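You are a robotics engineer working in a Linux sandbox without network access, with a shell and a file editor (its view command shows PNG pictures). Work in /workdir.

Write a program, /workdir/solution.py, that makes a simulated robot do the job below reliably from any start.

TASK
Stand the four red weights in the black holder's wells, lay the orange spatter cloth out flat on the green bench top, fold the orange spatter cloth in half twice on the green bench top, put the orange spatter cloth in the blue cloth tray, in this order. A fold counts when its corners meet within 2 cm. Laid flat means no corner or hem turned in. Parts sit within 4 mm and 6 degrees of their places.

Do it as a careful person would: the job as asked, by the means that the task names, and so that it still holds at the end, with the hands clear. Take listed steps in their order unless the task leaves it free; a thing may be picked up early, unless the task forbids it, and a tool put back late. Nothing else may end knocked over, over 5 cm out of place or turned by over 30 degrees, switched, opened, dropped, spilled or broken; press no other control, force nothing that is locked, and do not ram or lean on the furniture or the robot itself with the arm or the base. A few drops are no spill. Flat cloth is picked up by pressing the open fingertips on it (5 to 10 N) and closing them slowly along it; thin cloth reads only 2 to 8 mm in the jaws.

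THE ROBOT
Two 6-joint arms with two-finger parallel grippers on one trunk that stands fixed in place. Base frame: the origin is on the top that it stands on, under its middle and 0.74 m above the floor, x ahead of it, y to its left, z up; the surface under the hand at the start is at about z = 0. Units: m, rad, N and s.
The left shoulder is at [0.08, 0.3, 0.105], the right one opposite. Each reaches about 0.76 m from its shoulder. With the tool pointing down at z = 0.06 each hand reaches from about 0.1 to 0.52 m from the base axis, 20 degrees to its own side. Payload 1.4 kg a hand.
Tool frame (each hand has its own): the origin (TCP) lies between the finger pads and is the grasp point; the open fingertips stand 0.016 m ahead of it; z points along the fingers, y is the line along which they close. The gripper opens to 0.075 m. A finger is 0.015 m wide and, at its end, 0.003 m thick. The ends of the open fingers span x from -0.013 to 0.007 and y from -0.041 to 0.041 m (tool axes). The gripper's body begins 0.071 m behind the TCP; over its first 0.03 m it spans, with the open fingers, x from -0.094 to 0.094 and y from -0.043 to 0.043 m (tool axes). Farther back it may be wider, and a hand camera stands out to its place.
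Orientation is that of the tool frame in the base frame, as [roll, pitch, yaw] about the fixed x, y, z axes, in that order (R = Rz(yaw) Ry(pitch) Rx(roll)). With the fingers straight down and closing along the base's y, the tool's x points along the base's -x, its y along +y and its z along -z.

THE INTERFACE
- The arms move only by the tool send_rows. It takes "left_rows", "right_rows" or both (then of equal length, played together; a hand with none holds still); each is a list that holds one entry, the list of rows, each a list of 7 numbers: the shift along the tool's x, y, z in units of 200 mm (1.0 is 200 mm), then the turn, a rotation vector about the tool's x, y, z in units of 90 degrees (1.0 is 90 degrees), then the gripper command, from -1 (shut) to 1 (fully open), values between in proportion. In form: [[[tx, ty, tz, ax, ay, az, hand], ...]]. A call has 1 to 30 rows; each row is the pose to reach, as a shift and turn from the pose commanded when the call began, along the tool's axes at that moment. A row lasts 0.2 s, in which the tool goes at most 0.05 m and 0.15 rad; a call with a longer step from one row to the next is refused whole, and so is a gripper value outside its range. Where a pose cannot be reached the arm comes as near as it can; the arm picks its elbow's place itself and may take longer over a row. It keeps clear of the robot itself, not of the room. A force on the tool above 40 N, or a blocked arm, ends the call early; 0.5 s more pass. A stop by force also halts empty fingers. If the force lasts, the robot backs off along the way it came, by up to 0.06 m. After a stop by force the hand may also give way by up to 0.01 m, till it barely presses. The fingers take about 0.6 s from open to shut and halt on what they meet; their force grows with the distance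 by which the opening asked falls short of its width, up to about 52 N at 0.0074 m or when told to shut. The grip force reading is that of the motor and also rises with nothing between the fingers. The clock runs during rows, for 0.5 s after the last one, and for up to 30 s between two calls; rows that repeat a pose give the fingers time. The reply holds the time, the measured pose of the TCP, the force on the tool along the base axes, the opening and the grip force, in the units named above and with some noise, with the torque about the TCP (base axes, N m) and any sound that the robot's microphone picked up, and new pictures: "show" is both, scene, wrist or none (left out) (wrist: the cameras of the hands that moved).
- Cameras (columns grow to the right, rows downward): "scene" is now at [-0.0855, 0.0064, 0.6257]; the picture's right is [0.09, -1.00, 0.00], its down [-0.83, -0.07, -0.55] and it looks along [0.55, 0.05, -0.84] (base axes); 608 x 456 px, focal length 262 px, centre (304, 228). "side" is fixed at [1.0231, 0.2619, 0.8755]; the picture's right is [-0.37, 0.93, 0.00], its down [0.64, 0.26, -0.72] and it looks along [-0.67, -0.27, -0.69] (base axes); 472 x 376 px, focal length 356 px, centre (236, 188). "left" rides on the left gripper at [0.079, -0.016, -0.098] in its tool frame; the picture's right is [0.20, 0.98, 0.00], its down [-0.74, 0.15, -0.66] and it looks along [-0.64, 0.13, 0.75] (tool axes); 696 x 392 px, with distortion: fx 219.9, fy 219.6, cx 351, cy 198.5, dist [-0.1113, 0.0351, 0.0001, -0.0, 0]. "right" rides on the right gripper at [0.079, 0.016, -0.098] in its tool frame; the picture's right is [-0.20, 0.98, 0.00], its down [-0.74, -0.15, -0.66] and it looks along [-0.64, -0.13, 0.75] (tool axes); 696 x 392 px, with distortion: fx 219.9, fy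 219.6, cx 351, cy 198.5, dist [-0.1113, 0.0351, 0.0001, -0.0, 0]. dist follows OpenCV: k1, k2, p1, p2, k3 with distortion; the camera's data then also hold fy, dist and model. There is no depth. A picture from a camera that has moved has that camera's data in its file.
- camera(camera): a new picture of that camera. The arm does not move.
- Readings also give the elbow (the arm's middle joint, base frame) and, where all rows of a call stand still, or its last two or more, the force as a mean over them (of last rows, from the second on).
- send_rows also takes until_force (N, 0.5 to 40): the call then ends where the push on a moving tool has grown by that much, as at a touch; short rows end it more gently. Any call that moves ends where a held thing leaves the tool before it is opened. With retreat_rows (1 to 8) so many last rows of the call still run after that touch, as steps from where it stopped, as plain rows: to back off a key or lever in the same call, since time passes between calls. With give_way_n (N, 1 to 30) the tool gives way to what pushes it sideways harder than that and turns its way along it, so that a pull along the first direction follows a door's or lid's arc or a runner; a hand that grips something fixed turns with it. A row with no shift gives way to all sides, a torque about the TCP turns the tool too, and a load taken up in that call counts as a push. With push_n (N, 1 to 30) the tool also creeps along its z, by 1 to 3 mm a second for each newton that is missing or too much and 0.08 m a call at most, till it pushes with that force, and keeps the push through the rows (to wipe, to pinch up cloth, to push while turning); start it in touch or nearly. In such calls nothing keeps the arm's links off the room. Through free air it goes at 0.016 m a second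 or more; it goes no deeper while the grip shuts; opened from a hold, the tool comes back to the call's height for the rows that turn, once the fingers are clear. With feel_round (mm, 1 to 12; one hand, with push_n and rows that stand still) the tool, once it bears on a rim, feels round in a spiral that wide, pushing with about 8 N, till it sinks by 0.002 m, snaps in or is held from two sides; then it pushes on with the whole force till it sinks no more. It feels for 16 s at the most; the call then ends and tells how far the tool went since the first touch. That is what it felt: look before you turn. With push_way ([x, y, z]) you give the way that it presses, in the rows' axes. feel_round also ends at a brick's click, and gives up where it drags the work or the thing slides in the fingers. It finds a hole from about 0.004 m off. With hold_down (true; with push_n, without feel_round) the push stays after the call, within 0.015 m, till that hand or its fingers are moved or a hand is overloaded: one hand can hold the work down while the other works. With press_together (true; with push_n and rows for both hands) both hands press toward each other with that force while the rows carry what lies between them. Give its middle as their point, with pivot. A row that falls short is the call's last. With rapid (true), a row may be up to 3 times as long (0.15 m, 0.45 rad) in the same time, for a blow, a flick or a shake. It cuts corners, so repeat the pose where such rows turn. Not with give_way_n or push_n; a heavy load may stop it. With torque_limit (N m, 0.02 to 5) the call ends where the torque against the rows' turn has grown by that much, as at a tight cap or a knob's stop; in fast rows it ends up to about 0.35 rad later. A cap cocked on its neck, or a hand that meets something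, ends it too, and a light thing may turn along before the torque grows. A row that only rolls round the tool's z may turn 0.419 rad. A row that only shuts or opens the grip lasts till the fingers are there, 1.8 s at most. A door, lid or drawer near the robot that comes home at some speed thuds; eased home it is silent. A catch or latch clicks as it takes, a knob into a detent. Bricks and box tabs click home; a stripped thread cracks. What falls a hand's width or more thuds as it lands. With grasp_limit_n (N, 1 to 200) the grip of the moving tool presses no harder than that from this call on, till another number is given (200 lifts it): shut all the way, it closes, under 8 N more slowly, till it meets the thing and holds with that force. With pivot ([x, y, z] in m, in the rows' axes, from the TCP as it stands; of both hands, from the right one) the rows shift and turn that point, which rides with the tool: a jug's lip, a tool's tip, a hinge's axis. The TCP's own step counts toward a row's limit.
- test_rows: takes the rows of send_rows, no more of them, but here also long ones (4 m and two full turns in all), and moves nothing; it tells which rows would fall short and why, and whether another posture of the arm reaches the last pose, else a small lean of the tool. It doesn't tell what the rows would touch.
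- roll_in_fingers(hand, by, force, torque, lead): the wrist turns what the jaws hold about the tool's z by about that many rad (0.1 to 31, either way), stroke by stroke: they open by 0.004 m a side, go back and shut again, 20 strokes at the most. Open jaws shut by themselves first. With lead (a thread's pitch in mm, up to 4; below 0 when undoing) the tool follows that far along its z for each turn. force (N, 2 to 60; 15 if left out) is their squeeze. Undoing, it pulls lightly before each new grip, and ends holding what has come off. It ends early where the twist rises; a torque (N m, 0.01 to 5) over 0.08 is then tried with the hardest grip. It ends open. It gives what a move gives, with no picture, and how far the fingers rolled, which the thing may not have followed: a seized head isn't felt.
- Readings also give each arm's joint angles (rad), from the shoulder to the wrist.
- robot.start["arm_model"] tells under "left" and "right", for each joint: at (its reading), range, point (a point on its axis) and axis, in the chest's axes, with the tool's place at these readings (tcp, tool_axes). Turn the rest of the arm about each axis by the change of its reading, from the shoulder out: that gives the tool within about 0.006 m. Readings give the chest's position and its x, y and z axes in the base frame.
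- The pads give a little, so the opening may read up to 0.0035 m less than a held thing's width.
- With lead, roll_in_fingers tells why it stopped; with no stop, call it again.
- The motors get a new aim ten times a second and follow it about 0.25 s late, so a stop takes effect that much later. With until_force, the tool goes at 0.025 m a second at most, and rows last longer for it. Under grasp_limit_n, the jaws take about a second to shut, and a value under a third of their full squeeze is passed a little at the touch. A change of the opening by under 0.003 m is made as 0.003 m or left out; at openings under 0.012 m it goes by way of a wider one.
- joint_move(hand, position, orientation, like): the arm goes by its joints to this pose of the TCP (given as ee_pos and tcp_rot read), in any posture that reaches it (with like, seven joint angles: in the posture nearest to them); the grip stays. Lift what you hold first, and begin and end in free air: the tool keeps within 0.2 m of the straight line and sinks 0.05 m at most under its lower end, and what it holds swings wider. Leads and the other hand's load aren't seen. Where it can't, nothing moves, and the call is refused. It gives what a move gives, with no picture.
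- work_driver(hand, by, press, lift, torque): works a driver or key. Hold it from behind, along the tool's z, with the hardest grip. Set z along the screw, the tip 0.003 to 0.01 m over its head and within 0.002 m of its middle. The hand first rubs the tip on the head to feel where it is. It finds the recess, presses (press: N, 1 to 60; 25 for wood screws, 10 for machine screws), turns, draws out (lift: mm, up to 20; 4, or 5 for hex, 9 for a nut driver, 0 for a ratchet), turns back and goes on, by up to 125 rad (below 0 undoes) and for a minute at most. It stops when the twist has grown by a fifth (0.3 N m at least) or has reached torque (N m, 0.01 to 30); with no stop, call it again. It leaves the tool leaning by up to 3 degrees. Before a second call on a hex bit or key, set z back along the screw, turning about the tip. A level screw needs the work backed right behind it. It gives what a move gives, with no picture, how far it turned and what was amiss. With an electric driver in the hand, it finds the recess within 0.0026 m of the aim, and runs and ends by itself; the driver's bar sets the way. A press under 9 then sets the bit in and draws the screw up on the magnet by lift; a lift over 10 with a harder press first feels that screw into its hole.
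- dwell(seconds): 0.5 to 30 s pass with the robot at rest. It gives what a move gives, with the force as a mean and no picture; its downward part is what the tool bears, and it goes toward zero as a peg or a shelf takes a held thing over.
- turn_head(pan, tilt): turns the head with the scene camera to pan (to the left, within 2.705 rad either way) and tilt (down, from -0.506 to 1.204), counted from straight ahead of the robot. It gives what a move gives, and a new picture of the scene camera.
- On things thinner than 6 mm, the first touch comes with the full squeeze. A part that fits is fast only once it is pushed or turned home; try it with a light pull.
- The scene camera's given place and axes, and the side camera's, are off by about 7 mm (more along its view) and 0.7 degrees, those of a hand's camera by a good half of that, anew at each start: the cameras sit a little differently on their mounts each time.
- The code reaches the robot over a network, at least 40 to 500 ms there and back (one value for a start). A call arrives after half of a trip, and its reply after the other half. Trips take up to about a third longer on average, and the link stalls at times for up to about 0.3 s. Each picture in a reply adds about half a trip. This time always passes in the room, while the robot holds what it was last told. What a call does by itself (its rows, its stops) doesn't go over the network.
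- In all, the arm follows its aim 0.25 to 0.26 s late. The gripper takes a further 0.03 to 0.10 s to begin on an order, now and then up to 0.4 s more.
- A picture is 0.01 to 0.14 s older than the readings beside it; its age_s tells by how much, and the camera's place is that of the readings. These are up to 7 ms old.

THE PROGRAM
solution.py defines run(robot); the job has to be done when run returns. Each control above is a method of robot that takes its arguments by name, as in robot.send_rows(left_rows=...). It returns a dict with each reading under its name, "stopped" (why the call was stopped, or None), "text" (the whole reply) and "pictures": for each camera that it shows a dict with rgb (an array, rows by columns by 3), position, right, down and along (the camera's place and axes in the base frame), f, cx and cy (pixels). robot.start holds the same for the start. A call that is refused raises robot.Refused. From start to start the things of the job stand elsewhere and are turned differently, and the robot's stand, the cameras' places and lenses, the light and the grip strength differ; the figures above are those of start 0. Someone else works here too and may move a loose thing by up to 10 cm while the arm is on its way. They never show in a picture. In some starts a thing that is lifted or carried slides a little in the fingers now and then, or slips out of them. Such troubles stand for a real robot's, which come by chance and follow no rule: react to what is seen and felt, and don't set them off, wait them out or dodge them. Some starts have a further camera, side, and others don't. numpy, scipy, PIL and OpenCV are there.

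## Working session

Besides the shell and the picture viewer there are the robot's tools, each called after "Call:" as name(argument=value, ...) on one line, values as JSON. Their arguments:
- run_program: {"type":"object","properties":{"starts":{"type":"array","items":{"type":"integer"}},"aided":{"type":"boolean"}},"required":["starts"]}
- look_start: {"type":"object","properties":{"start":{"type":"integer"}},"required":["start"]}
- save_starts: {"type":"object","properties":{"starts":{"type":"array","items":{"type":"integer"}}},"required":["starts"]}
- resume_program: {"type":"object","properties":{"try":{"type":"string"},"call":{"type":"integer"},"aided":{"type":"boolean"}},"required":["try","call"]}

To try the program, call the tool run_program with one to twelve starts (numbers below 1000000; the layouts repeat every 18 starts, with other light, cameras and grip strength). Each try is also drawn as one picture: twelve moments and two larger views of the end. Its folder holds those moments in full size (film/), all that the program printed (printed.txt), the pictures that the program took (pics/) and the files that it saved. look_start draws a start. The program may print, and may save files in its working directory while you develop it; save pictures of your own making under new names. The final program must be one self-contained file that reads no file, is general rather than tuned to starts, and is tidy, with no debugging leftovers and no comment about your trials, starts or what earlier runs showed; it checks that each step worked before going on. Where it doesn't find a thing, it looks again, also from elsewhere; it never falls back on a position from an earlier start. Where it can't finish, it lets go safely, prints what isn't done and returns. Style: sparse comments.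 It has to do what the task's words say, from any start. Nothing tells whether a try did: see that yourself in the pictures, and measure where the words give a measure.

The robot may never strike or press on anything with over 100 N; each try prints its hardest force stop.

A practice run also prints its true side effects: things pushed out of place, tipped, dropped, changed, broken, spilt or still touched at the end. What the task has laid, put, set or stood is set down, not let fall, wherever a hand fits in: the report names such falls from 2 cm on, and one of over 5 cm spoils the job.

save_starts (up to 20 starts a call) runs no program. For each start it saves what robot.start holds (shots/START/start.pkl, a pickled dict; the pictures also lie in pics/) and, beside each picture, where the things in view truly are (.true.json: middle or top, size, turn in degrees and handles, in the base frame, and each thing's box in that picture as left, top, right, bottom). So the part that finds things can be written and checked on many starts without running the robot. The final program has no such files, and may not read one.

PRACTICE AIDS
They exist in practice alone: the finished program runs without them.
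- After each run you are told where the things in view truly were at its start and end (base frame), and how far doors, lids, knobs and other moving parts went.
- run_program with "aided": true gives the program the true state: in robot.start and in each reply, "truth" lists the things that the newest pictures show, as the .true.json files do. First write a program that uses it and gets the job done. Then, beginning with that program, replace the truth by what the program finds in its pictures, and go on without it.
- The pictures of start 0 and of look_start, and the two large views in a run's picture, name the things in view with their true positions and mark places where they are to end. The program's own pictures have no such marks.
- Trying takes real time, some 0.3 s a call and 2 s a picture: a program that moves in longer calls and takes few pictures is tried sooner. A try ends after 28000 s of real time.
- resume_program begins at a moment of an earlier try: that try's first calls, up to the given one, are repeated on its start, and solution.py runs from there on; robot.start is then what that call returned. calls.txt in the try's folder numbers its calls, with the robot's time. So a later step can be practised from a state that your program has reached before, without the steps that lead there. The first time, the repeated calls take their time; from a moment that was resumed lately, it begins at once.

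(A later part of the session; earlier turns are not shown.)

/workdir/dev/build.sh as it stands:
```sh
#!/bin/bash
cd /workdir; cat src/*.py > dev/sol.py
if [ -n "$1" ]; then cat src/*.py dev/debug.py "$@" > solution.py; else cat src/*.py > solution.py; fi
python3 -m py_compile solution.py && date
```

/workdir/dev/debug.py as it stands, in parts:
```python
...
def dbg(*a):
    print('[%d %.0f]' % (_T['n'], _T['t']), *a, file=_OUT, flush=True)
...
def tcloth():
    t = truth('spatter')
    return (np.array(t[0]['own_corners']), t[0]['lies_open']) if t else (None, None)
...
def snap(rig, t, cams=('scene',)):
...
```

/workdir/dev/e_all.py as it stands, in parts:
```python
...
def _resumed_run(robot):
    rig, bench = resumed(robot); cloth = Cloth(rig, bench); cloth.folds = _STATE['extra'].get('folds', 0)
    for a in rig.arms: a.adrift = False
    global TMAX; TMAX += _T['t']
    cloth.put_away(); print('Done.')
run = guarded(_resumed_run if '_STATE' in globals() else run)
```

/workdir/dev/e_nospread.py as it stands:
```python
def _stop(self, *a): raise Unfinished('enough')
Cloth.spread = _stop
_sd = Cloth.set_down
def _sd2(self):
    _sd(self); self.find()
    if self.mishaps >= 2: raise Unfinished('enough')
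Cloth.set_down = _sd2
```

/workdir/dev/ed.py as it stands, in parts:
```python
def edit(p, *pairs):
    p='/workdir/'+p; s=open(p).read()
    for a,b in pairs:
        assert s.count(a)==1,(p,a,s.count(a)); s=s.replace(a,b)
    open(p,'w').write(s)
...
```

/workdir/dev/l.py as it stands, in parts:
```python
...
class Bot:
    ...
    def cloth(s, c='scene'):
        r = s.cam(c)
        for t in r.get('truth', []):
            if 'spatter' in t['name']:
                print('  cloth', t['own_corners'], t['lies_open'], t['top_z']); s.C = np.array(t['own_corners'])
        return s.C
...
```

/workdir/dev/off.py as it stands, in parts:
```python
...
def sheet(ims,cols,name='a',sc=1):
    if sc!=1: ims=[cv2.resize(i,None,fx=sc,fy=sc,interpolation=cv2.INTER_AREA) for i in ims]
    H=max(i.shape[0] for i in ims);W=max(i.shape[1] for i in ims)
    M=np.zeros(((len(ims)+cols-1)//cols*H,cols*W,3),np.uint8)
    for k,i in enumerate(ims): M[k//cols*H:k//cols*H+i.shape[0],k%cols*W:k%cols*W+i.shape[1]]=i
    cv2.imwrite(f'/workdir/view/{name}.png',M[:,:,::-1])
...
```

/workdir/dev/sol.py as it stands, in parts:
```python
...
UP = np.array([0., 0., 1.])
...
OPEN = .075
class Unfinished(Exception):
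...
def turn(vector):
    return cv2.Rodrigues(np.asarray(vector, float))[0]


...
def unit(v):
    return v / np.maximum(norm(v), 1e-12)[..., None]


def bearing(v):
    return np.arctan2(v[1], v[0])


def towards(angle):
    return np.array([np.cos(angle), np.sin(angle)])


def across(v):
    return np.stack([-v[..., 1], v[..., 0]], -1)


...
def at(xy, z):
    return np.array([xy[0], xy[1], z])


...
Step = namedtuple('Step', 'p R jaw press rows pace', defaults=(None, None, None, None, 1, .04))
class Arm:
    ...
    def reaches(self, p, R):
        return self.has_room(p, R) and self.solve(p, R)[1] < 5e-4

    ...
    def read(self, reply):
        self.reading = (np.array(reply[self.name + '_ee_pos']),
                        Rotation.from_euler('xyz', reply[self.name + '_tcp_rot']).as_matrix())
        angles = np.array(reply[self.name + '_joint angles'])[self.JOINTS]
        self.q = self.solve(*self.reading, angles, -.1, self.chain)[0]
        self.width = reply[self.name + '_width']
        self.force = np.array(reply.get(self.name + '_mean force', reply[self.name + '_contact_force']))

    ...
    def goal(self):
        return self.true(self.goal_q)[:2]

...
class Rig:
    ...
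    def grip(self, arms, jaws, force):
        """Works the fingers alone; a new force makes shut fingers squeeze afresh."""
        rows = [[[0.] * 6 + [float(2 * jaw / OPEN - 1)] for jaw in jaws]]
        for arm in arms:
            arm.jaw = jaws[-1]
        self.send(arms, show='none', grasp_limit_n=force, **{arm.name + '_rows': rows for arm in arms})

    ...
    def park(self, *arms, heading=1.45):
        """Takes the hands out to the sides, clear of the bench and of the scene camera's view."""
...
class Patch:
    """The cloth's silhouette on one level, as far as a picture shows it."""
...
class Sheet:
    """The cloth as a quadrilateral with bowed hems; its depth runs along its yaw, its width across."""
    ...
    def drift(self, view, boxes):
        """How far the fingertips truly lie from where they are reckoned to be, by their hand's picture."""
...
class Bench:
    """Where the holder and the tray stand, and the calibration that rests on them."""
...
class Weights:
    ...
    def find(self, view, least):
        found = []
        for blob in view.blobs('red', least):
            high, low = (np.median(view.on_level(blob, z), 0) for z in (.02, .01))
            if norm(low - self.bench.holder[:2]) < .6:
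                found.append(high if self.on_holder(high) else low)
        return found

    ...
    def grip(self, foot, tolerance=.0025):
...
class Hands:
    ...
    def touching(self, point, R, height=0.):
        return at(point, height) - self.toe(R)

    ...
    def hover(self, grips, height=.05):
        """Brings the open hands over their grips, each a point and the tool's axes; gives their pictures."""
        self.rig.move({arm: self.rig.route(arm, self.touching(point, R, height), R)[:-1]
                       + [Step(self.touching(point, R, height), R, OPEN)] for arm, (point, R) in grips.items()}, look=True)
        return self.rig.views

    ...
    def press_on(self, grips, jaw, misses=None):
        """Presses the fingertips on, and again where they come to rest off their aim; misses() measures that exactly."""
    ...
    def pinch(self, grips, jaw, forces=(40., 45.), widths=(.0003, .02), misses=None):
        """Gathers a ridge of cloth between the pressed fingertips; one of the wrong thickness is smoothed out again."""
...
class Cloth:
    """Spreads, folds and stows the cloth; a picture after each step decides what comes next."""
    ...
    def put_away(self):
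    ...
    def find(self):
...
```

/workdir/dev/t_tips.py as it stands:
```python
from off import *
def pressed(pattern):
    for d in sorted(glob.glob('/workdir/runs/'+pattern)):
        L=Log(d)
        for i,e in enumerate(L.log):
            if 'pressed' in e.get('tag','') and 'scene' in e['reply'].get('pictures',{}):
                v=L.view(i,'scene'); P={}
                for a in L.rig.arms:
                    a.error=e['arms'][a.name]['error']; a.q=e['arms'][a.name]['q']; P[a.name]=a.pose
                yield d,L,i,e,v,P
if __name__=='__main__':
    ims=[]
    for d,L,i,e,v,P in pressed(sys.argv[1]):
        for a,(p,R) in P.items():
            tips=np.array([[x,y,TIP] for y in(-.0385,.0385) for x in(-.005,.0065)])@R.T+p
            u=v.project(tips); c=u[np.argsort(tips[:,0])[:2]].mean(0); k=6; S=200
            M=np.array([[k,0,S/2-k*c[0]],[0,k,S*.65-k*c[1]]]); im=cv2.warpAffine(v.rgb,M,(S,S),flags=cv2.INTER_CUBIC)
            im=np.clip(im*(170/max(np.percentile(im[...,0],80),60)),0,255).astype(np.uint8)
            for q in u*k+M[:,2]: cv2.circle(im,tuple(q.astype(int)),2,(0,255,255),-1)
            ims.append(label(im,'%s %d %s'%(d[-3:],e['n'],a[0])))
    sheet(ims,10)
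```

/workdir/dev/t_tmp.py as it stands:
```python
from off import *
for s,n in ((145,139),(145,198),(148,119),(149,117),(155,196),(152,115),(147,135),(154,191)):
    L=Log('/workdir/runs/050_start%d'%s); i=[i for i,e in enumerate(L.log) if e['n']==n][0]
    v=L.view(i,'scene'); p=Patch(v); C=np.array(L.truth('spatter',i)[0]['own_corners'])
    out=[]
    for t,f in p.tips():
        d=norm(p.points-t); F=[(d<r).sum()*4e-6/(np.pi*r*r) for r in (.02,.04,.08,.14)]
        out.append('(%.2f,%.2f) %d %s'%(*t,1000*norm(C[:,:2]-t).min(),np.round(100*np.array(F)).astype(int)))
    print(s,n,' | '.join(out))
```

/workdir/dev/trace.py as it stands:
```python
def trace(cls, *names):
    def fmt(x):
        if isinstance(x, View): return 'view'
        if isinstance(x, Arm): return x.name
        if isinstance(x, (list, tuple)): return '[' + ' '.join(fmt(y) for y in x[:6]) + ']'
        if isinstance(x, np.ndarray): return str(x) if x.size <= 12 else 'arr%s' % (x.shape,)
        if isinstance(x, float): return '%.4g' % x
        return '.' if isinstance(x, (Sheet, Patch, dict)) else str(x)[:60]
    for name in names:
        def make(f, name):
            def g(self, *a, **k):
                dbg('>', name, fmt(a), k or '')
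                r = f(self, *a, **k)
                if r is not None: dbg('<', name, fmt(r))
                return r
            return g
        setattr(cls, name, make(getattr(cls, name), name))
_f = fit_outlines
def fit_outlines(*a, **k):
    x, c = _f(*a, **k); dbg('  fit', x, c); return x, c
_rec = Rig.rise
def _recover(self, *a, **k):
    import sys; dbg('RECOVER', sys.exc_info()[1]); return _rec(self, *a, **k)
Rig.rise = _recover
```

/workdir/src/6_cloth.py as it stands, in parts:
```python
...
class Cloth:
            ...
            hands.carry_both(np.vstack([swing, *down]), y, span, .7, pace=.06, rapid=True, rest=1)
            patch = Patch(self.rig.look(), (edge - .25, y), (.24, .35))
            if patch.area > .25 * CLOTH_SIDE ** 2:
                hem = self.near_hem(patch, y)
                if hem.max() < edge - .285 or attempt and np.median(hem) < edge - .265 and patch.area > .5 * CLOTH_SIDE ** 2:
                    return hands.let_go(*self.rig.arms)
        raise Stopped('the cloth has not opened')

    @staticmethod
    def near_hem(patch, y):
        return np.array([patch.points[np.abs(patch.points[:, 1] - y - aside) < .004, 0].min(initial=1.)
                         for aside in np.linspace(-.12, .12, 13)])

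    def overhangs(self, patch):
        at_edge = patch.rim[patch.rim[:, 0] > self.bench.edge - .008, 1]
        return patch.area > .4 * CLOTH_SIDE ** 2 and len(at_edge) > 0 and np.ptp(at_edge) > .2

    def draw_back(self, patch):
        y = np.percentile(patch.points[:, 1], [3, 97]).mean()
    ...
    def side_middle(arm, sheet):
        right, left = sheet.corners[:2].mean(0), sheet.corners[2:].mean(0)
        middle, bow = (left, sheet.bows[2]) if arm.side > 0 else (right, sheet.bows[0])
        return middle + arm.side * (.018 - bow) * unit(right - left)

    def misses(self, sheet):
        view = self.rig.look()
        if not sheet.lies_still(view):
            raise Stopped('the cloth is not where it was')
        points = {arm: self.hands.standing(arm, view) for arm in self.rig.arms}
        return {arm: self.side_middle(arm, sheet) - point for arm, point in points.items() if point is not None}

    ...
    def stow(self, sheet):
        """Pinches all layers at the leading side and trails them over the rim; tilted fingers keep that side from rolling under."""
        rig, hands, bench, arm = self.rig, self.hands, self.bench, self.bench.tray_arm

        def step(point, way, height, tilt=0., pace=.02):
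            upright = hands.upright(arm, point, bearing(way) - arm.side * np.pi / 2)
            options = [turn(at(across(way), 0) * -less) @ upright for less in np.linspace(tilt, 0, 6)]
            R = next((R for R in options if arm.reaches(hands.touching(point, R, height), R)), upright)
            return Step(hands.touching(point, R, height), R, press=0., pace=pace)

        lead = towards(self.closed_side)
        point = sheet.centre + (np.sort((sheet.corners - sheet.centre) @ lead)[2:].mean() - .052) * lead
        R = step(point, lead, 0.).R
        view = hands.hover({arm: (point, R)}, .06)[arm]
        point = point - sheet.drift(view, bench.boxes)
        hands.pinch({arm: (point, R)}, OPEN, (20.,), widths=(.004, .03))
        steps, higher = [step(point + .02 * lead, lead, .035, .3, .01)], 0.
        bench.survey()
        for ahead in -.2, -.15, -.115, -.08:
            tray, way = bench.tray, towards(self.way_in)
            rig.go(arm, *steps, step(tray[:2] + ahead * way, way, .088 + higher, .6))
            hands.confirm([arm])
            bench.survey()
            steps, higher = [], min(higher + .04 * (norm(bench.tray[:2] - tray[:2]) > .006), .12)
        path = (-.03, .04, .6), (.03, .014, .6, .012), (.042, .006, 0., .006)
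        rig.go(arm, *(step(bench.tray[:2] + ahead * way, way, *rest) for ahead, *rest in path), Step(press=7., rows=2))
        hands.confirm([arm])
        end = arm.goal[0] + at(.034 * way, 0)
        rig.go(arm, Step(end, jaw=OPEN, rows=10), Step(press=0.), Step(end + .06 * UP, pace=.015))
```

View /workdir/view/a.png

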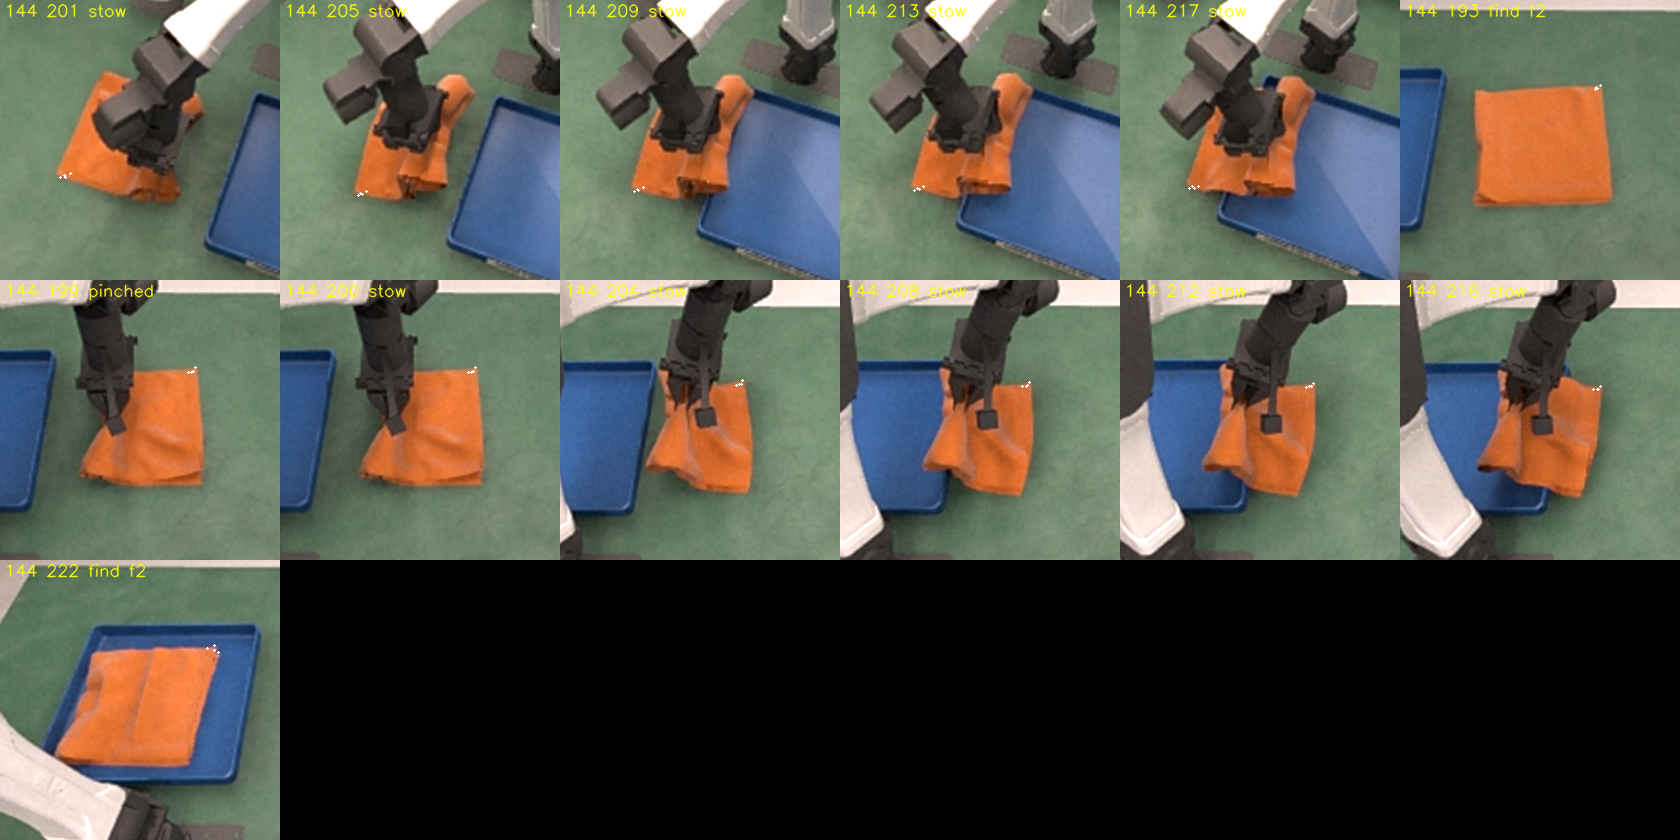

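```bash
cd /workdir/dev; grep -h "true \|TRUE" ../runs/049_start140/dbg.txt | cut -c1-200 | uniq -f2 | tail -12; cat > e_stow.py <<'E'
def _stow(self, sheet):
    rig, hands, bench, arm = self.rig, self.hands, self.bench, self.bench.tray_arm
    def step(point, way, height, tilt=0., pace=.02):
        upright = hands.upright(arm, point, bearing(way) - arm.side * np.pi / 2)
        options = [turn(at(across(way), 0) * -less) @ upright for less in np.linspace(tilt, 0, 6)]
        R = next((R for R in options if arm.reaches(hands.touching(point, R, height), R)), upright)
        return Step(hands.touching(point, R, height), R, press=0., pace=pace)
    c0 = tcloth()[0]; order = np.argsort(-c0[:, 2])
    def go(t, *s):
        rig.go(arm, *s); snap(rig, t, ('scene', 'side')); m = 1000 * (tcloth()[0] - c0)[order, :2]
        dbg('   SLIP', t, np.round(m - m[-1]).astype(int).tolist(), 'width', arm.width)
    lead = towards(self.closed_side)
    point = sheet.centre + (np.sort((sheet.corners - sheet.centre) @ lead)[2:].mean() - INSET) * lead
    R = step(point, lead, 0.).R
    view = hands.hover({arm: (point, R)}, .06)[arm]
    point = point - sheet.drift(view, bench.boxes)
    hands.pinch({arm: (point, R)}, JAW, (FORCE,), widths=(.001, .03))
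    way, tray = towards(self.way_in), bench.tray[:2]
    go('rim', step(point + .02 * lead, lead, .035, .3, .01), step(tray - .2 * way, way, .088, .6), step(tray - .08 * way, way, .088, .6))
    go('low', step(tray - .035 * way, way, .04, .6), step(tray + (END - .012) * way, way, .014, .6, .012))
    go('down', step(tray + END * way, way, .006, 0., .006), Step(press=7., rows=2))
    go('open', Step(arm.goal[0] + at(PULL * way, 0), jaw=OUT, rows=10))
    go('off', Step(press=0.), Step(arm.goal[0] + .06 * UP, pace=.015))
    rig.park(arm); v, p = self.find(); Sheet(v, p); snap(rig, 'end', ('side',)); raise Unfinished('enough')
Cloth.stow = _stow
INSET, JAW, FORCE, PULL, OUT, END = .052, OPEN, 20., .034, OPEN, .027
_ci = Cloth.__init__
def _ci2(self, *a): _ci(self, *a); self.closed_side = 1.57
Cloth.__init__ = _ci2
E
python3 resume.py 050_start144 191 dev/trace.py dev/e_all.py dev/e_nospread.py dev/e_stow.py
```

```text
[165 0]    true resumed [[0.163, -0.031, 0.001], [0.16, -0.012, 0.002], [0.164, -0.032, 0.009], [0.169, -0.032, 0.003]]
[166 0]    TRUE [[0.163, -0.031, 0.001], [0.16, -0.012, 0.002], [0.164, -0.032, 0.009], [0.169, -0.032, 0.003]] 0.25 gaps [ 6  8  8 19 22 22]
[177 441]    true rim [[0.173, 0.145, 0.001], [0.17, 0.164, 0.002], [0.167, 0.162, 0.006], [0.179, 0.144, 0.004]] 0.17
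[181 444]    true low [[0.196, 0.261, 0.007], [0.199, 0.264, 0.005], [0.198, 0.276, 0.018], [0.201, 0.259, 0.009]] 0.19
[185 448]    true down [[0.201, 0.276, 0.007], [0.204, 0.28, 0.005], [0.205, 0.293, 0.018], [0.207, 0.274, 0.009]] 0.2
[189 451]    true open [[0.191, 0.259, 0.007], [0.194, 0.263, 0.005], [0.195, 0.276, 0.018], [0.197, 0.257, 0.009]] 0.23
[193 454]    true off [[0.192, 0.26, 0.007], [0.194, 0.263, 0.005], [0.195, 0.276, 0.018], [0.197, 0.258, 0.009]] 0.24
[196 460]    TRUE [[0.192, 0.26, 0.007], [0.194, 0.263, 0.005], [0.195, 0.276, 0.018], [0.197, 0.258, 0.009]] 0.24 gaps [ 4  6  7 18 20 20]
[197 460]    true end [[0.192, 0.26, 0.007], [0.194, 0.263, 0.005], [0.195, 0.276, 0.018], [0.197, 0.258, 0.009]] 0.24
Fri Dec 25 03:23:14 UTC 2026
```

Call:
resume_program(try="050_start144", call=191, aided=true)

```text
start 144: the program ran to its end; ended at 596 s after 27 calls; force stops 0; side effects: none; picture: runs/052_start144/film.png
truly, at the start (base frame, m): red cloth weight middle [0.548, -0.45, 0.023], turned 55.0 degrees; red cloth weight middle [0.45, -0.443, 0.023], turned -7.0 degrees; red cloth weight middle [0.445, -0.352, 0.023], turned 62.0 degrees; red cloth weight middle [0.568, -0.256, 0.023], turned -40.0 degrees; orange spatter cloth middle [0.322, -0.056, 0.022], its own corners [[0.328, -0.189, 0.001], [0.403, -0.066, 0.002], [0.209, 0.06, 0.001], [0.334, -0.161, 0.05]], 19% lying open; green bench top top [0.235, 0.0, 0.0], turned 90.0 degrees; cloth tray top [0.287, 0.364, 0.004], turned 91.0 degrees; blue cloth tray middle [0.287, 0.364, 0.015], turned 91.0 degrees
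truly, at the end (base frame, m): red cloth weight middle [0.347, -0.397, 0.028], turned 54.0 degrees; red cloth weight middle [0.273, -0.396, 0.028], turned -11.0 degrees; red cloth weight middle [0.273, -0.323, 0.028], turned 61.0 degrees; red cloth weight middle [0.346, -0.324, 0.028], turned -49.0 degrees; orange spatter cloth middle [0.283, 0.378, 0.009], its own corners [[0.39, 0.282, 0.011], [0.384, 0.293, 0.011], [0.379, 0.278, 0.006], [0.382, 0.283, 0.008]], 25% lying open; green bench top top [0.235, 0.0, 0.0], turned 90.0 degrees; cloth tray top [0.287, 0.364, 0.004], turned 91.0 degrees; blue cloth tray middle [0.287, 0.364, 0.015], turned 91.0 degrees
         ~^^^^^^^^^^^^^^^
  File "solution.py", line 1414, in advance
    self.stow(sheet)
    ~~~~~~~~~^^^^^^^
  File "solution.py", line 2005, in _stow
    rig.park(arm); v, p = self.find(); Sheet(v, p); snap(rig, 'end', ('side',)); raise Unfinished('enough')
                                                                                 ^^^^^^^^^^^^^^^^^^^^^^^^^^
<run_path>.Unfinished: enough
```

```bash
cd /workdir/dev; grep "SLIP\|TRUE\|SHEET\|TRAYAT" ../runs/052_start144/dbg.txt | cut -c1-230; HALF=.2 COLS=6 S=280 python3 t_zoom.py 052_start144:0:999:rim,low,down,open,off,end,find:side,scene
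```

```text
[193 0]    TRAYAT [0.2873 0.3634 0.0192] [0.287, 0.364, 0.004]
[193 0]    TRUE [[0.409, -0.035, 0.004], [0.404, -0.028, 0.006], [0.403, -0.027, 0.001], [0.403, -0.03, 0.003]] 0.26 gaps [ 4  4  5  8  9 10]
[193 0]    SHEET c [0.2974 0.062 ] yaw 0.08 d [0.2164 0.2083] w [0.2164 0.2007] flaw 0.0060 area 0.262
[202 574]    SLIP rim [[-4, 6], [-1, 2], [0, 0], [0, 0]] width 0.0097
[205 578]    SLIP low [[0, 18], [4, 13], [3, 9], [0, 0]] width 0.0097
[208 582]    SLIP down [[-1, 18], [3, 13], [3, 8], [0, 0]] width 0.0097
[211 585]    SLIP open [[4, 17], [5, 13], [3, 9], [0, 0]] width 0.0749
[214 588]    SLIP off [[4, 16], [5, 12], [3, 8], [0, 0]] width 0.0749
[217 595]    TRAYAT [0.2873 0.3634 0.0192] [0.287, 0.364, 0.004]
[217 595]    TRUE [[0.39, 0.282, 0.011], [0.384, 0.293, 0.011], [0.379, 0.278, 0.006], [0.382, 0.283, 0.008]] 0.25 gaps [ 6  9 11 13 13 17]
[217 595]    SHEET c [0.2831 0.3824] yaw 0.02 d [0.2198 0.1986] w [0.214  0.2019] flaw 0.0120 area 0.237
```

View /workdir/view/a.png

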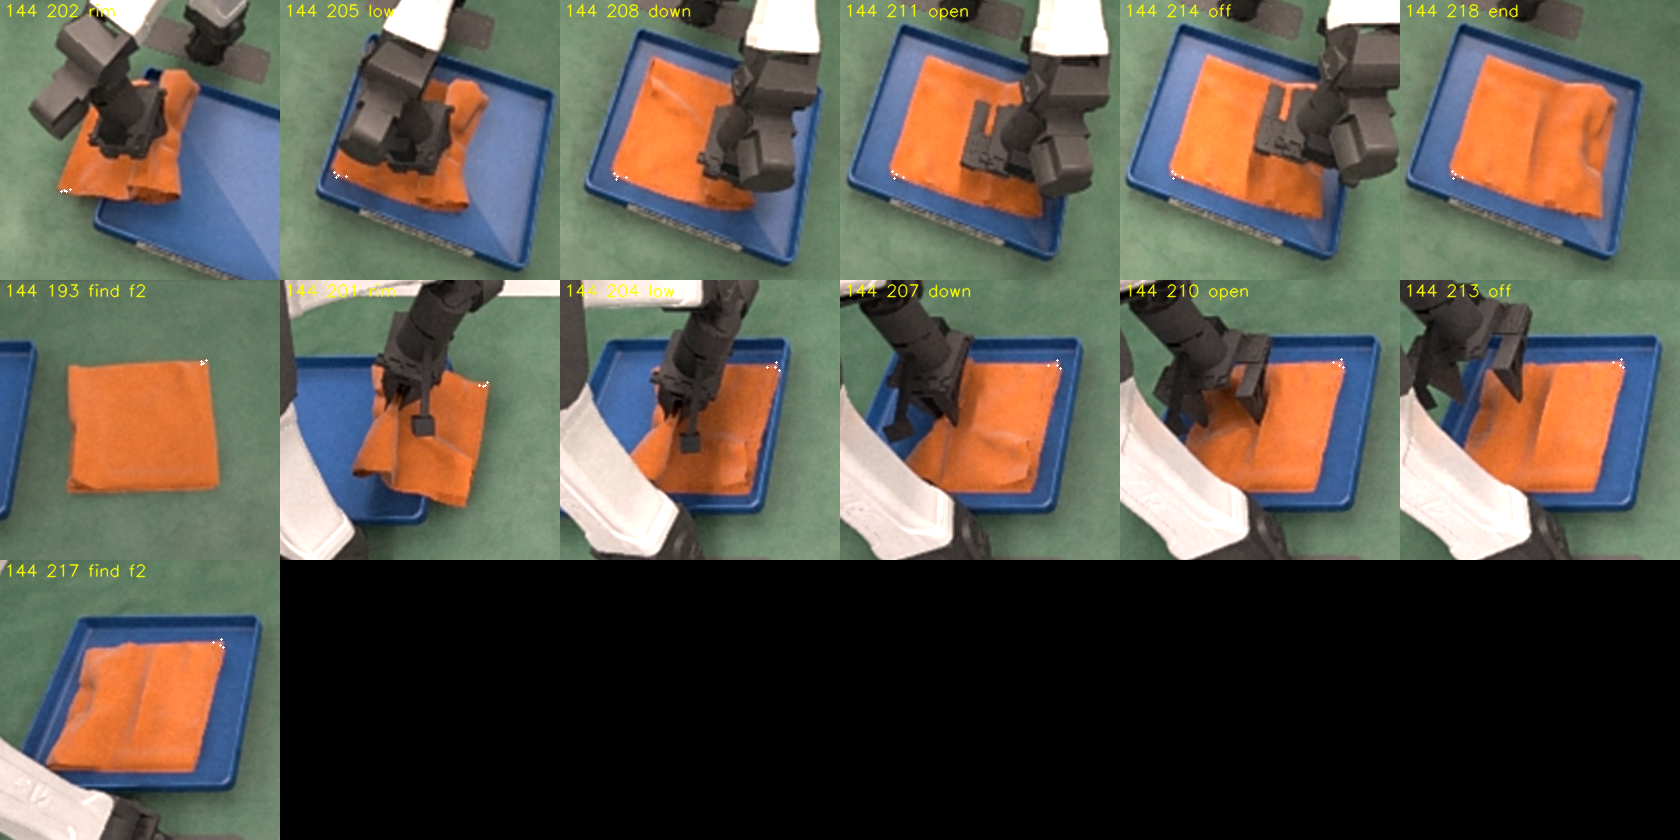

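```bash
cd /workdir/dev; python3 - <<'E'
s=open('e_stow.py').read()
s=s.replace('''    hands.pinch({arm: (point, R)}, JAW, (FORCE,), widths=(.001, .03))
''','''    rig.grip([arm], [JAW], 200.)
    aim = hands.press_on({arm: (point, R)}, JAW)[arm]
    back = (JAW - .016) / 2 * lead
    go('shut', Step(arm.goal[0] - at(back, 0), jaw=.016, rows=10))
    rig.grip([arm], [0., 0.], FORCE); point = point - back
    go('up', Step(press=0.), Step(arm.goal[0] + .025 * UP, pace=.012))
''')
s=s.replace("; raise Unfinished('enough')","; raise Unfinished('enough')")
open('e_stow.py','w').write(s)
s=open('e_all.py').read()
s=s.replace("    cloth.put_away(); print('Done.')","    try: cloth.put_away(); print('Done.')\n    except Unfinished as e: print(e)")
open('e_all.py','w').write(s)
E
python3 resume.py 050_start144 191 dev/trace.py dev/e_all.py dev/e_nospread.py dev/e_stow.py
```

```text
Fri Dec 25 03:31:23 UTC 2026
```

Call:
resume_program(try="050_start144", call=191, aided=true)

```text
start 144: the program ran to its end; ended at 595 s after 30 calls; force stops 0; side effects: none; picture: runs/053_start144/film.png
truly, at the start (base frame, m): red cloth weight middle [0.548, -0.45, 0.023], turned 55.0 degrees; red cloth weight middle [0.45, -0.443, 0.023], turned -7.0 degrees; red cloth weight middle [0.445, -0.352, 0.023], turned 62.0 degrees; red cloth weight middle [0.568, -0.256, 0.023], turned -40.0 degrees; orange spatter cloth middle [0.322, -0.056, 0.022], its own corners [[0.328, -0.189, 0.001], [0.403, -0.066, 0.002], [0.209, 0.06, 0.001], [0.334, -0.161, 0.05]], 19% lying open; green bench top top [0.235, 0.0, 0.0], turned 90.0 degrees; cloth tray top [0.287, 0.364, 0.004], turned 91.0 degrees; blue cloth tray middle [0.287, 0.364, 0.015], turned 91.0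 degrees
truly, at the end (base frame, m): red cloth weight middle [0.347, -0.397, 0.028], turned 54.0 degrees; red cloth weight middle [0.273, -0.396, 0.028], turned -11.0 degrees; red cloth weight middle [0.273, -0.323, 0.028], turned 61.0 degrees; red cloth weight middle [0.346, -0.324, 0.028], turned -49.0 degrees; orange spatter cloth middle [0.283, 0.379, 0.01], its own corners [[0.389, 0.282, 0.012], [0.389, 0.3, 0.012], [0.38, 0.279, 0.006], [0.383, 0.285, 0.008]], 25% lying open; green bench top top [0.235, 0.0, 0.0], turned 90.0 degrees; cloth tray top [0.287, 0.364, 0.004], turned 91.0 degrees; blue cloth tray middle [0.287, 0.364, 0.015], turned 91.0 degrees
enough
```

```bash
cd /workdir/dev; grep "SLIP\|TRUE\|SHEET\|TRAYAT\|Stopped" ../runs/053_start144/dbg.txt | cut -c1-230; HALF=.2 COLS=8 S=220 python3 t_zoom.py 053_start144:0:999:shut,up,rim,low,down,open,off,end:side 053_start144:195:999:shut,up,rim,low,down,open,off,find:scene
```

```text
[193 0]    TRAYAT [0.2873 0.3634 0.0192] [0.287, 0.364, 0.004]
[193 0]    TRUE [[0.409, -0.035, 0.004], [0.404, -0.028, 0.006], [0.403, -0.027, 0.001], [0.403, -0.03, 0.003]] 0.26 gaps [ 4  4  5  8  9 10]
[193 0]    SHEET c [0.2974 0.062 ] yaw 0.08 d [0.2164 0.2083] w [0.2164 0.2007] flaw 0.0060 area 0.262
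[199 565]    SLIP shut [[0, 1], [0, 1], [0, 1], [0, 0]] width 0.016
[203 570]    SLIP up [[-4, 3], [-1, 0], [-1, 0], [0, 0]] width 0.0101
[206 574]    SLIP rim [[2, 11], [-1, 0], [0, 0], [0, 0]] width 0.0101
[209 578]    SLIP low [[7, 24], [3, 13], [4, 9], [0, 0]] width 0.0101
[212 582]    SLIP down [[7, 24], [2, 12], [3, 9], [0, 0]] width 0.0101
[215 585]    SLIP open [[8, 22], [3, 11], [3, 9], [0, 0]] width 0.0745
[218 588]    SLIP off [[8, 22], [3, 11], [3, 9], [0, 0]] width 0.0749
[220 594]    TRAYAT [0.2873 0.3634 0.0192] [0.287, 0.364, 0.004]
[220 594]    TRUE [[0.389, 0.282, 0.012], [0.389, 0.3, 0.012], [0.38, 0.279, 0.006], [0.383, 0.285, 0.008]] 0.25 gaps [ 7  8 11 17 18 24]
[220 594]    SHEET c [0.2832 0.3833] yaw 0.03 d [0.2192 0.202 ] w [0.2166 0.2037] flaw 0.0116 area 0.240
```

View /workdir/view/a.png

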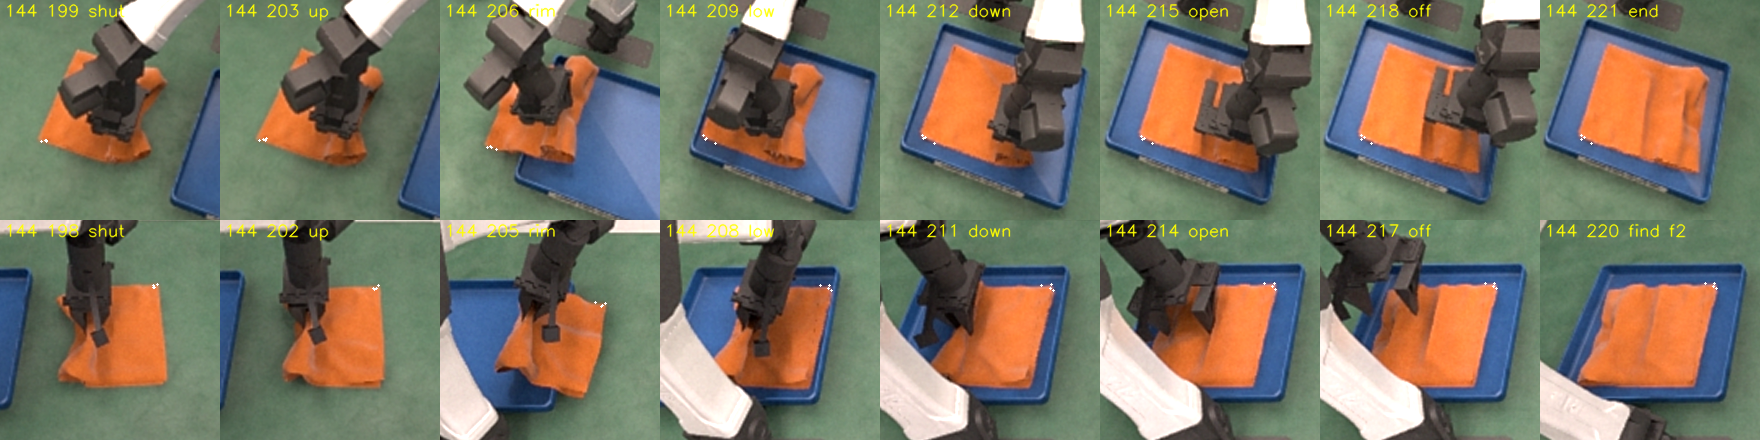

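```bash
cd /workdir/dev; python3 - <<'E'
s=open('e_stow.py').read()
i=s.index("    rig.grip([arm], [JAW], 200.)"); j=s.index("    go('down'")
s=s[:i]+'''    hands.pinch({arm: (point, R)}, JAW, (FORCE,), widths=(.001, .03))
    way, tray = towards(self.way_in), bench.tray[:2]
    go('up', step(point + .02 * lead, lead, .035, .3, .01), step(tray - .21 * way, way, .1, .6), step(tray - .16 * way, way, .135, .6))
    go('rim', step(tray - .1 * way, way, .13, .6))
    go('shut', step(tray - .05 * way, way, .09, .6))
    go('low', step(tray - .01 * way, way, .045, .6), step(tray + (END - .012) * way, way, .014, .6, .012))
'''+s[j:]
open('e_stow.py','w').write(s)
E
python3 resume.py 050_start144 191 dev/trace.py dev/e_all.py dev/e_nospread.py dev/e_stow.py
```

```text
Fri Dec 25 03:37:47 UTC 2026
```

Call:
resume_program(try="050_start144", call=191, aided=true)

```text
start 144: the program ran to its end; ended at 600 s after 33 calls; force stops 0; side effects: none; picture: runs/054_start144/film.png
truly, at the start (base frame, m): red cloth weight middle [0.548, -0.45, 0.023], turned 55.0 degrees; red cloth weight middle [0.45, -0.443, 0.023], turned -7.0 degrees; red cloth weight middle [0.445, -0.352, 0.023], turned 62.0 degrees; red cloth weight middle [0.568, -0.256, 0.023], turned -40.0 degrees; orange spatter cloth middle [0.322, -0.056, 0.022], its own corners [[0.328, -0.189, 0.001], [0.403, -0.066, 0.002], [0.209, 0.06, 0.001], [0.334, -0.161, 0.05]], 19% lying open; green bench top top [0.235, 0.0, 0.0], turned 90.0 degrees; cloth tray top [0.287, 0.364, 0.004], turned 91.0 degrees; blue cloth tray middle [0.287, 0.364, 0.015], turned 91.0 degrees
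truly, at the end (base frame, m): red cloth weight middle [0.347, -0.397, 0.028], turned 54.0 degrees; red cloth weight middle [0.273, -0.396, 0.028], turned -11.0 degrees; red cloth weight middle [0.273, -0.323, 0.028], turned 61.0 degrees; red cloth weight middle [0.346, -0.324, 0.028], turned -49.0 degrees; orange spatter cloth middle [0.283, 0.378, 0.01], its own corners [[0.389, 0.281, 0.011], [0.384, 0.293, 0.012], [0.379, 0.277, 0.005], [0.381, 0.281, 0.008]], 25% lying open; green bench top top [0.235, 0.0, 0.0], turned 90.0 degrees; cloth tray top [0.287, 0.364, 0.004], turned 91.0 degrees; blue cloth tray middle [0.287, 0.364, 0.015], turned 91.0 degrees
enough
```

```bash
cd /workdir/dev; grep "SLIP\|TRUE\|SHEET\|TRAYAT\|Stopped" ../runs/054_start144/dbg.txt | cut -c1-230; HALF=.2 COLS=8 S=220 python3 t_zoom.py 054_start144:0:999:shut,up,rim,low,down,open,off,end:side 054_start144:195:999:shut,up,rim,low,down,open,off,find:scene
```

```text
[193 0]    TRAYAT [0.2873 0.3634 0.0192] [0.287, 0.364, 0.004]
[193 0]    TRUE [[0.409, -0.035, 0.004], [0.404, -0.028, 0.006], [0.403, -0.027, 0.001], [0.403, -0.03, 0.003]] 0.26 gaps [ 4  4  5  8  9 10]
[193 0]    SHEET c [0.2974 0.062 ] yaw 0.08 d [0.2164 0.2083] w [0.2164 0.2007] flaw 0.0060 area 0.262
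[196 565] !! Stopped stopped in row 8 (left hand): the held thing left the tool; the commanded pose is now the measured one
[202 573]    SLIP up [[-1, -21], [5, -7], [4, -7], [0, 0]] width 0.0097
[205 576]    SLIP rim [[-3, 3], [0, 2], [0, 0], [0, 0]] width 0.0097
[208 579]    SLIP shut [[-1, 4], [3, 3], [1, 0], [0, 0]] width 0.0097
[211 582]    SLIP low [[1, 18], [3, 12], [1, 6], [0, 0]] width 0.0097
[214 586]    SLIP down [[0, 18], [3, 12], [1, 7], [0, 0]] width 0.0097
[217 590]    SLIP open [[4, 17], [4, 12], [2, 7], [0, 0]] width 0.0749
[220 593]    SLIP off [[4, 17], [4, 12], [2, 7], [0, 0]] width 0.0749
[223 599]    TRAYAT [0.2873 0.3634 0.0192] [0.287, 0.364, 0.004]
[223 599]    TRUE [[0.389, 0.281, 0.011], [0.384, 0.293, 0.012], [0.379, 0.277, 0.005], [0.381, 0.281, 0.008]] 0.25 gaps [ 5  9 12 13 13 18]
[223 599]    SHEET c [0.2826 0.3826] yaw 0.01 d [0.2202 0.2014] w [0.2151 0.199 ] flaw 0.0110 area 0.237
```

View /workdir/view/a.png

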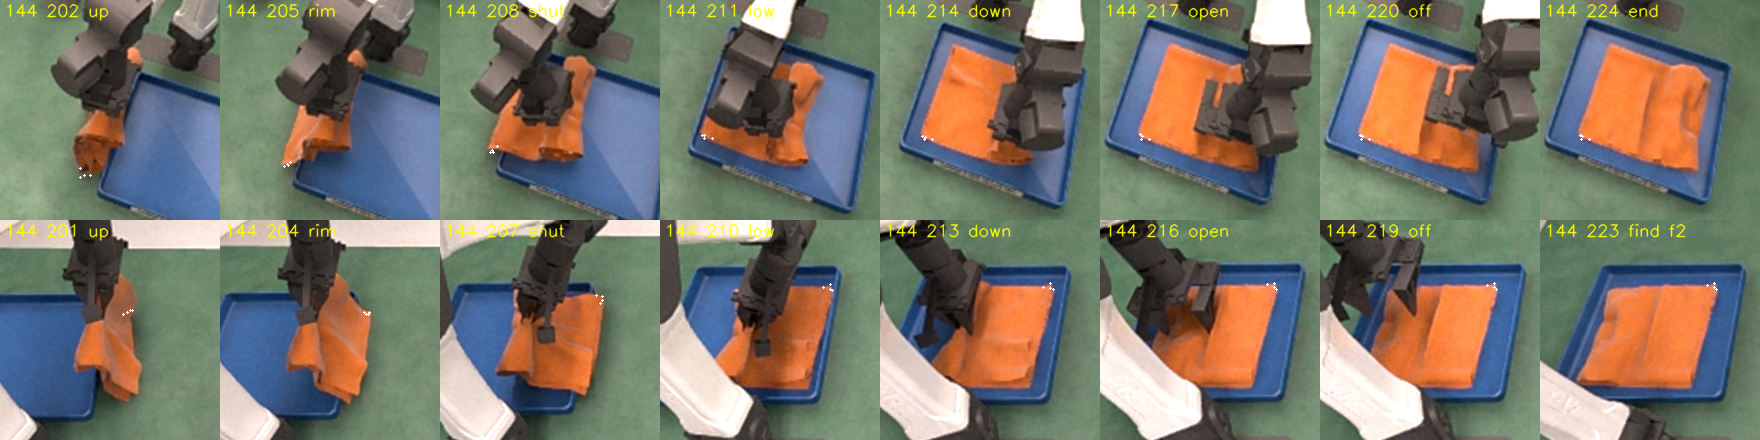

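```bash
cd /workdir/dev; for r in 052 053 054; do grep " true " ../runs/${r}_start144/dbg.txt | cut -c1-200; done
```

```text
[192 0]    true resumed [[0.409, -0.035, 0.004], [0.404, -0.028, 0.006], [0.403, -0.027, 0.001], [0.403, -0.03, 0.003]]
[202 574]    true rim [[0.39, 0.165, 0.005], [0.382, 0.176, 0.006], [0.385, 0.171, 0.001], [0.385, 0.168, 0.003]] 0.18
[205 578]    true low [[0.39, 0.242, 0.012], [0.381, 0.254, 0.011], [0.38, 0.237, 0.006], [0.383, 0.243, 0.008]] 0.21
[208 582]    true down [[0.392, 0.26, 0.012], [0.383, 0.272, 0.011], [0.383, 0.255, 0.006], [0.386, 0.26, 0.008]] 0.21
[211 585]    true open [[0.39, 0.281, 0.011], [0.384, 0.292, 0.011], [0.379, 0.276, 0.006], [0.382, 0.282, 0.008]] 0.25
[214 588]    true off [[0.39, 0.282, 0.011], [0.384, 0.293, 0.011], [0.379, 0.278, 0.006], [0.382, 0.283, 0.008]] 0.25
[218 595]    true end [[0.39, 0.282, 0.011], [0.384, 0.293, 0.011], [0.379, 0.278, 0.006], [0.382, 0.283, 0.008]] 0.25
[192 0]    true resumed [[0.409, -0.035, 0.004], [0.404, -0.028, 0.006], [0.403, -0.027, 0.001], [0.403, -0.03, 0.003]]
[199 565]    true shut [[0.407, -0.02, 0.005], [0.402, -0.013, 0.007], [0.401, -0.013, 0.001], [0.401, -0.015, 0.003]] 0.21
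[203 570]    true up [[0.408, -0.038, 0.005], [0.4, -0.028, 0.007], [0.403, -0.03, 0.001], [0.402, -0.033, 0.003]] 0.21
[206 574]    true rim [[0.382, 0.158, 0.005], [0.38, 0.176, 0.008], [0.377, 0.166, 0.001], [0.377, 0.163, 0.003]] 0.17
[209 578]    true low [[0.39, 0.241, 0.012], [0.389, 0.259, 0.012], [0.381, 0.236, 0.007], [0.385, 0.242, 0.008]] 0.2
[212 582]    true down [[0.39, 0.256, 0.013], [0.39, 0.275, 0.012], [0.382, 0.252, 0.006], [0.385, 0.258, 0.008]] 0.21
[215 585]    true open [[0.389, 0.281, 0.012], [0.389, 0.299, 0.012], [0.38, 0.278, 0.005], [0.383, 0.284, 0.008]] 0.25
[218 588]    true off [[0.389, 0.282, 0.012], [0.389, 0.3, 0.012], [0.38, 0.279, 0.006], [0.383, 0.285, 0.008]] 0.25
[221 594]    true end [[0.389, 0.282, 0.012], [0.389, 0.3, 0.012], [0.38, 0.279, 0.006], [0.383, 0.285, 0.008]] 0.25
[192 0]    true resumed [[0.409, -0.035, 0.004], [0.404, -0.028, 0.006], [0.403, -0.027, 0.001], [0.403, -0.03, 0.003]]
[202 573]    true up [[0.4, 0.185, 0.003], [0.389, 0.178, 0.015], [0.389, 0.2, 0.001], [0.393, 0.19, 0.003]] 0.08
[205 576]    true rim [[0.391, 0.198, 0.002], [0.383, 0.206, 0.011], [0.385, 0.204, 0.001], [0.385, 0.201, 0.001]] 0.11
[208 579]    true shut [[0.395, 0.202, 0.021], [0.386, 0.21, 0.033], [0.386, 0.207, 0.007], [0.387, 0.204, 0.016]] 0.17
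[211 582]    true low [[0.389, 0.241, 0.013], [0.382, 0.254, 0.012], [0.38, 0.237, 0.006], [0.381, 0.24, 0.008]] 0.21
[214 586]    true down [[0.392, 0.259, 0.013], [0.384, 0.272, 0.011], [0.383, 0.255, 0.006], [0.384, 0.259, 0.008]] 0.21
[217 590]    true open [[0.389, 0.28, 0.011], [0.384, 0.292, 0.012], [0.379, 0.276, 0.005], [0.381, 0.28, 0.008]] 0.25
[220 593]    true off [[0.389, 0.281, 0.011], [0.384, 0.293, 0.012], [0.379, 0.277, 0.005], [0.381, 0.281, 0.008]] 0.25
[224 599]    true end [[0.389, 0.281, 0.011], [0.384, 0.293, 0.012], [0.379, 0.277, 0.005], [0.381, 0.281, 0.008]] 0.25
```

```bash
cd /workdir/dev; cat > /tmp/p.py <<'E'
from ed import *
edit('src/6_cloth.py',
('''way, .088 + higher, .6))''','''way, .095 + higher, .6))'''),
('''path = (-.03, .04, .6), (.03, .014, .6, .012), (.042, .006, 0., .006)''','''path = (-.035, .045, .6), (.015, .014, .6, .012), (.027, .006, 0., .006)'''),
('''    @staticmethod
    def side_middle(arm, sheet):
''','''    def side_middle(self, arm, sheet):
        """The upper layers of the second fold are left a little longer, since the pinch that stows them draws them in."""
'''),
(''' * unit(right - left)

''',''' * unit(right - left) - .003 * self.folds * towards(sheet.yaw)

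'''))
E
PYTHONPATH=. python3 /tmp/p.py; ./build.sh; cat > /tmp/t.py <<'E'
from t_tips import *
for d,L,i,e,v,P in pressed('050*'):
    i0=max(k for k in range(i) if 'extra' in L.log[k]); v0=L.view(i0,'scene'); s=Sheet(v0,Patch(v0))
    for a in L.rig.arms: a.error=e['arms'][a.name]['error']; a.q=e['arms'][a.name]['q']; a.jaw=OPEN
    c=Cloth(L.rig,Bench(L.rig)); L.rig.look=lambda:v
    try: print(d[-3:],{a.name:np.round(1000*m).tolist() for a,m in c.misses(s).items()})
    except Stopped as x: print(d[-3:],x)
E
PYTHONPATH=. python3 /tmp/t.py; ./build.sh dev/trace.py dev/e_all.py
```

```text
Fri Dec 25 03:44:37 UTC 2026
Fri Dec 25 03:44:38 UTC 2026Traceback (most recent call last):
  File "/tmp/t.py", line 1, in <module>
    from t_tips import *
  File "/workdir/dev/t_tips.py", line 1, in <module>
    from off import *
  File "/workdir/dev/off.py", line 1, in <module>
    from sol import *
  File "/workdir/dev/sol.py", line 6, in <module>
    import cv2
ModuleNotFoundError: No module named 'cv2'
```

```bash
cd /workdir/dev; cp /tmp/t.py t_tmp.py; python3 t_tmp.py
```

```text
144 {'left': [-0.0, 1.0], 'right': [-0.0, -1.0]}
144 {'left': [-1.0, -5.0], 'right': [-4.0, -1.0]}
146 {'left': [2.0, 2.0], 'right': [1.0, -1.0]}
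146 {'left': [-17.0, -0.0], 'right': [6.0, 9.0]}
147 {'left': [-2.0, 2.0], 'right': [9.0, 1.0]}
147 {'left': [-2.0, 1.0], 'right': [-3.0, -2.0]}
148 {'left': [-2.0, 4.0], 'right': [-1.0, -0.0]}
149 {'left': [5.0, -0.0], 'right': [1.0, 0.0]}
149 {'left': [-2.0, -1.0], 'right': [-15.0, 4.0]}
150 {'left': [0.0, 1.0], 'right': [1.0, -7.0]}
151 {'left': [1.0, 2.0], 'right': [-4.0, -1.0]}
151 {'left': [-12.0, -1.0], 'right': [-7.0, -6.0]}
152 {'left': [1.0, 6.0], 'right': [-1.0, -5.0]}
152 {'left': [3.0, 1.0], 'right': [-2.0, -2.0]}
153 {'left': [-17.0, 2.0], 'right': [1.0, -2.0]}
154 {'left': [-10.0, 3.0], 'right': [-3.0, -4.0]}
154 {'left': [-11.0, 0.0], 'right': [0.0, -2.0]}
154 {'left': [-9.0, 4.0], 'right': [-1.0, -2.0]}
155 {'left': [-0.0, -1.0], 'right': [-2.0, 0.0]}
```

```bash
cd /workdir/dev; ./build.sh dev/trace.py dev/e_all.py
```

```text
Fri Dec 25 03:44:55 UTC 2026
```

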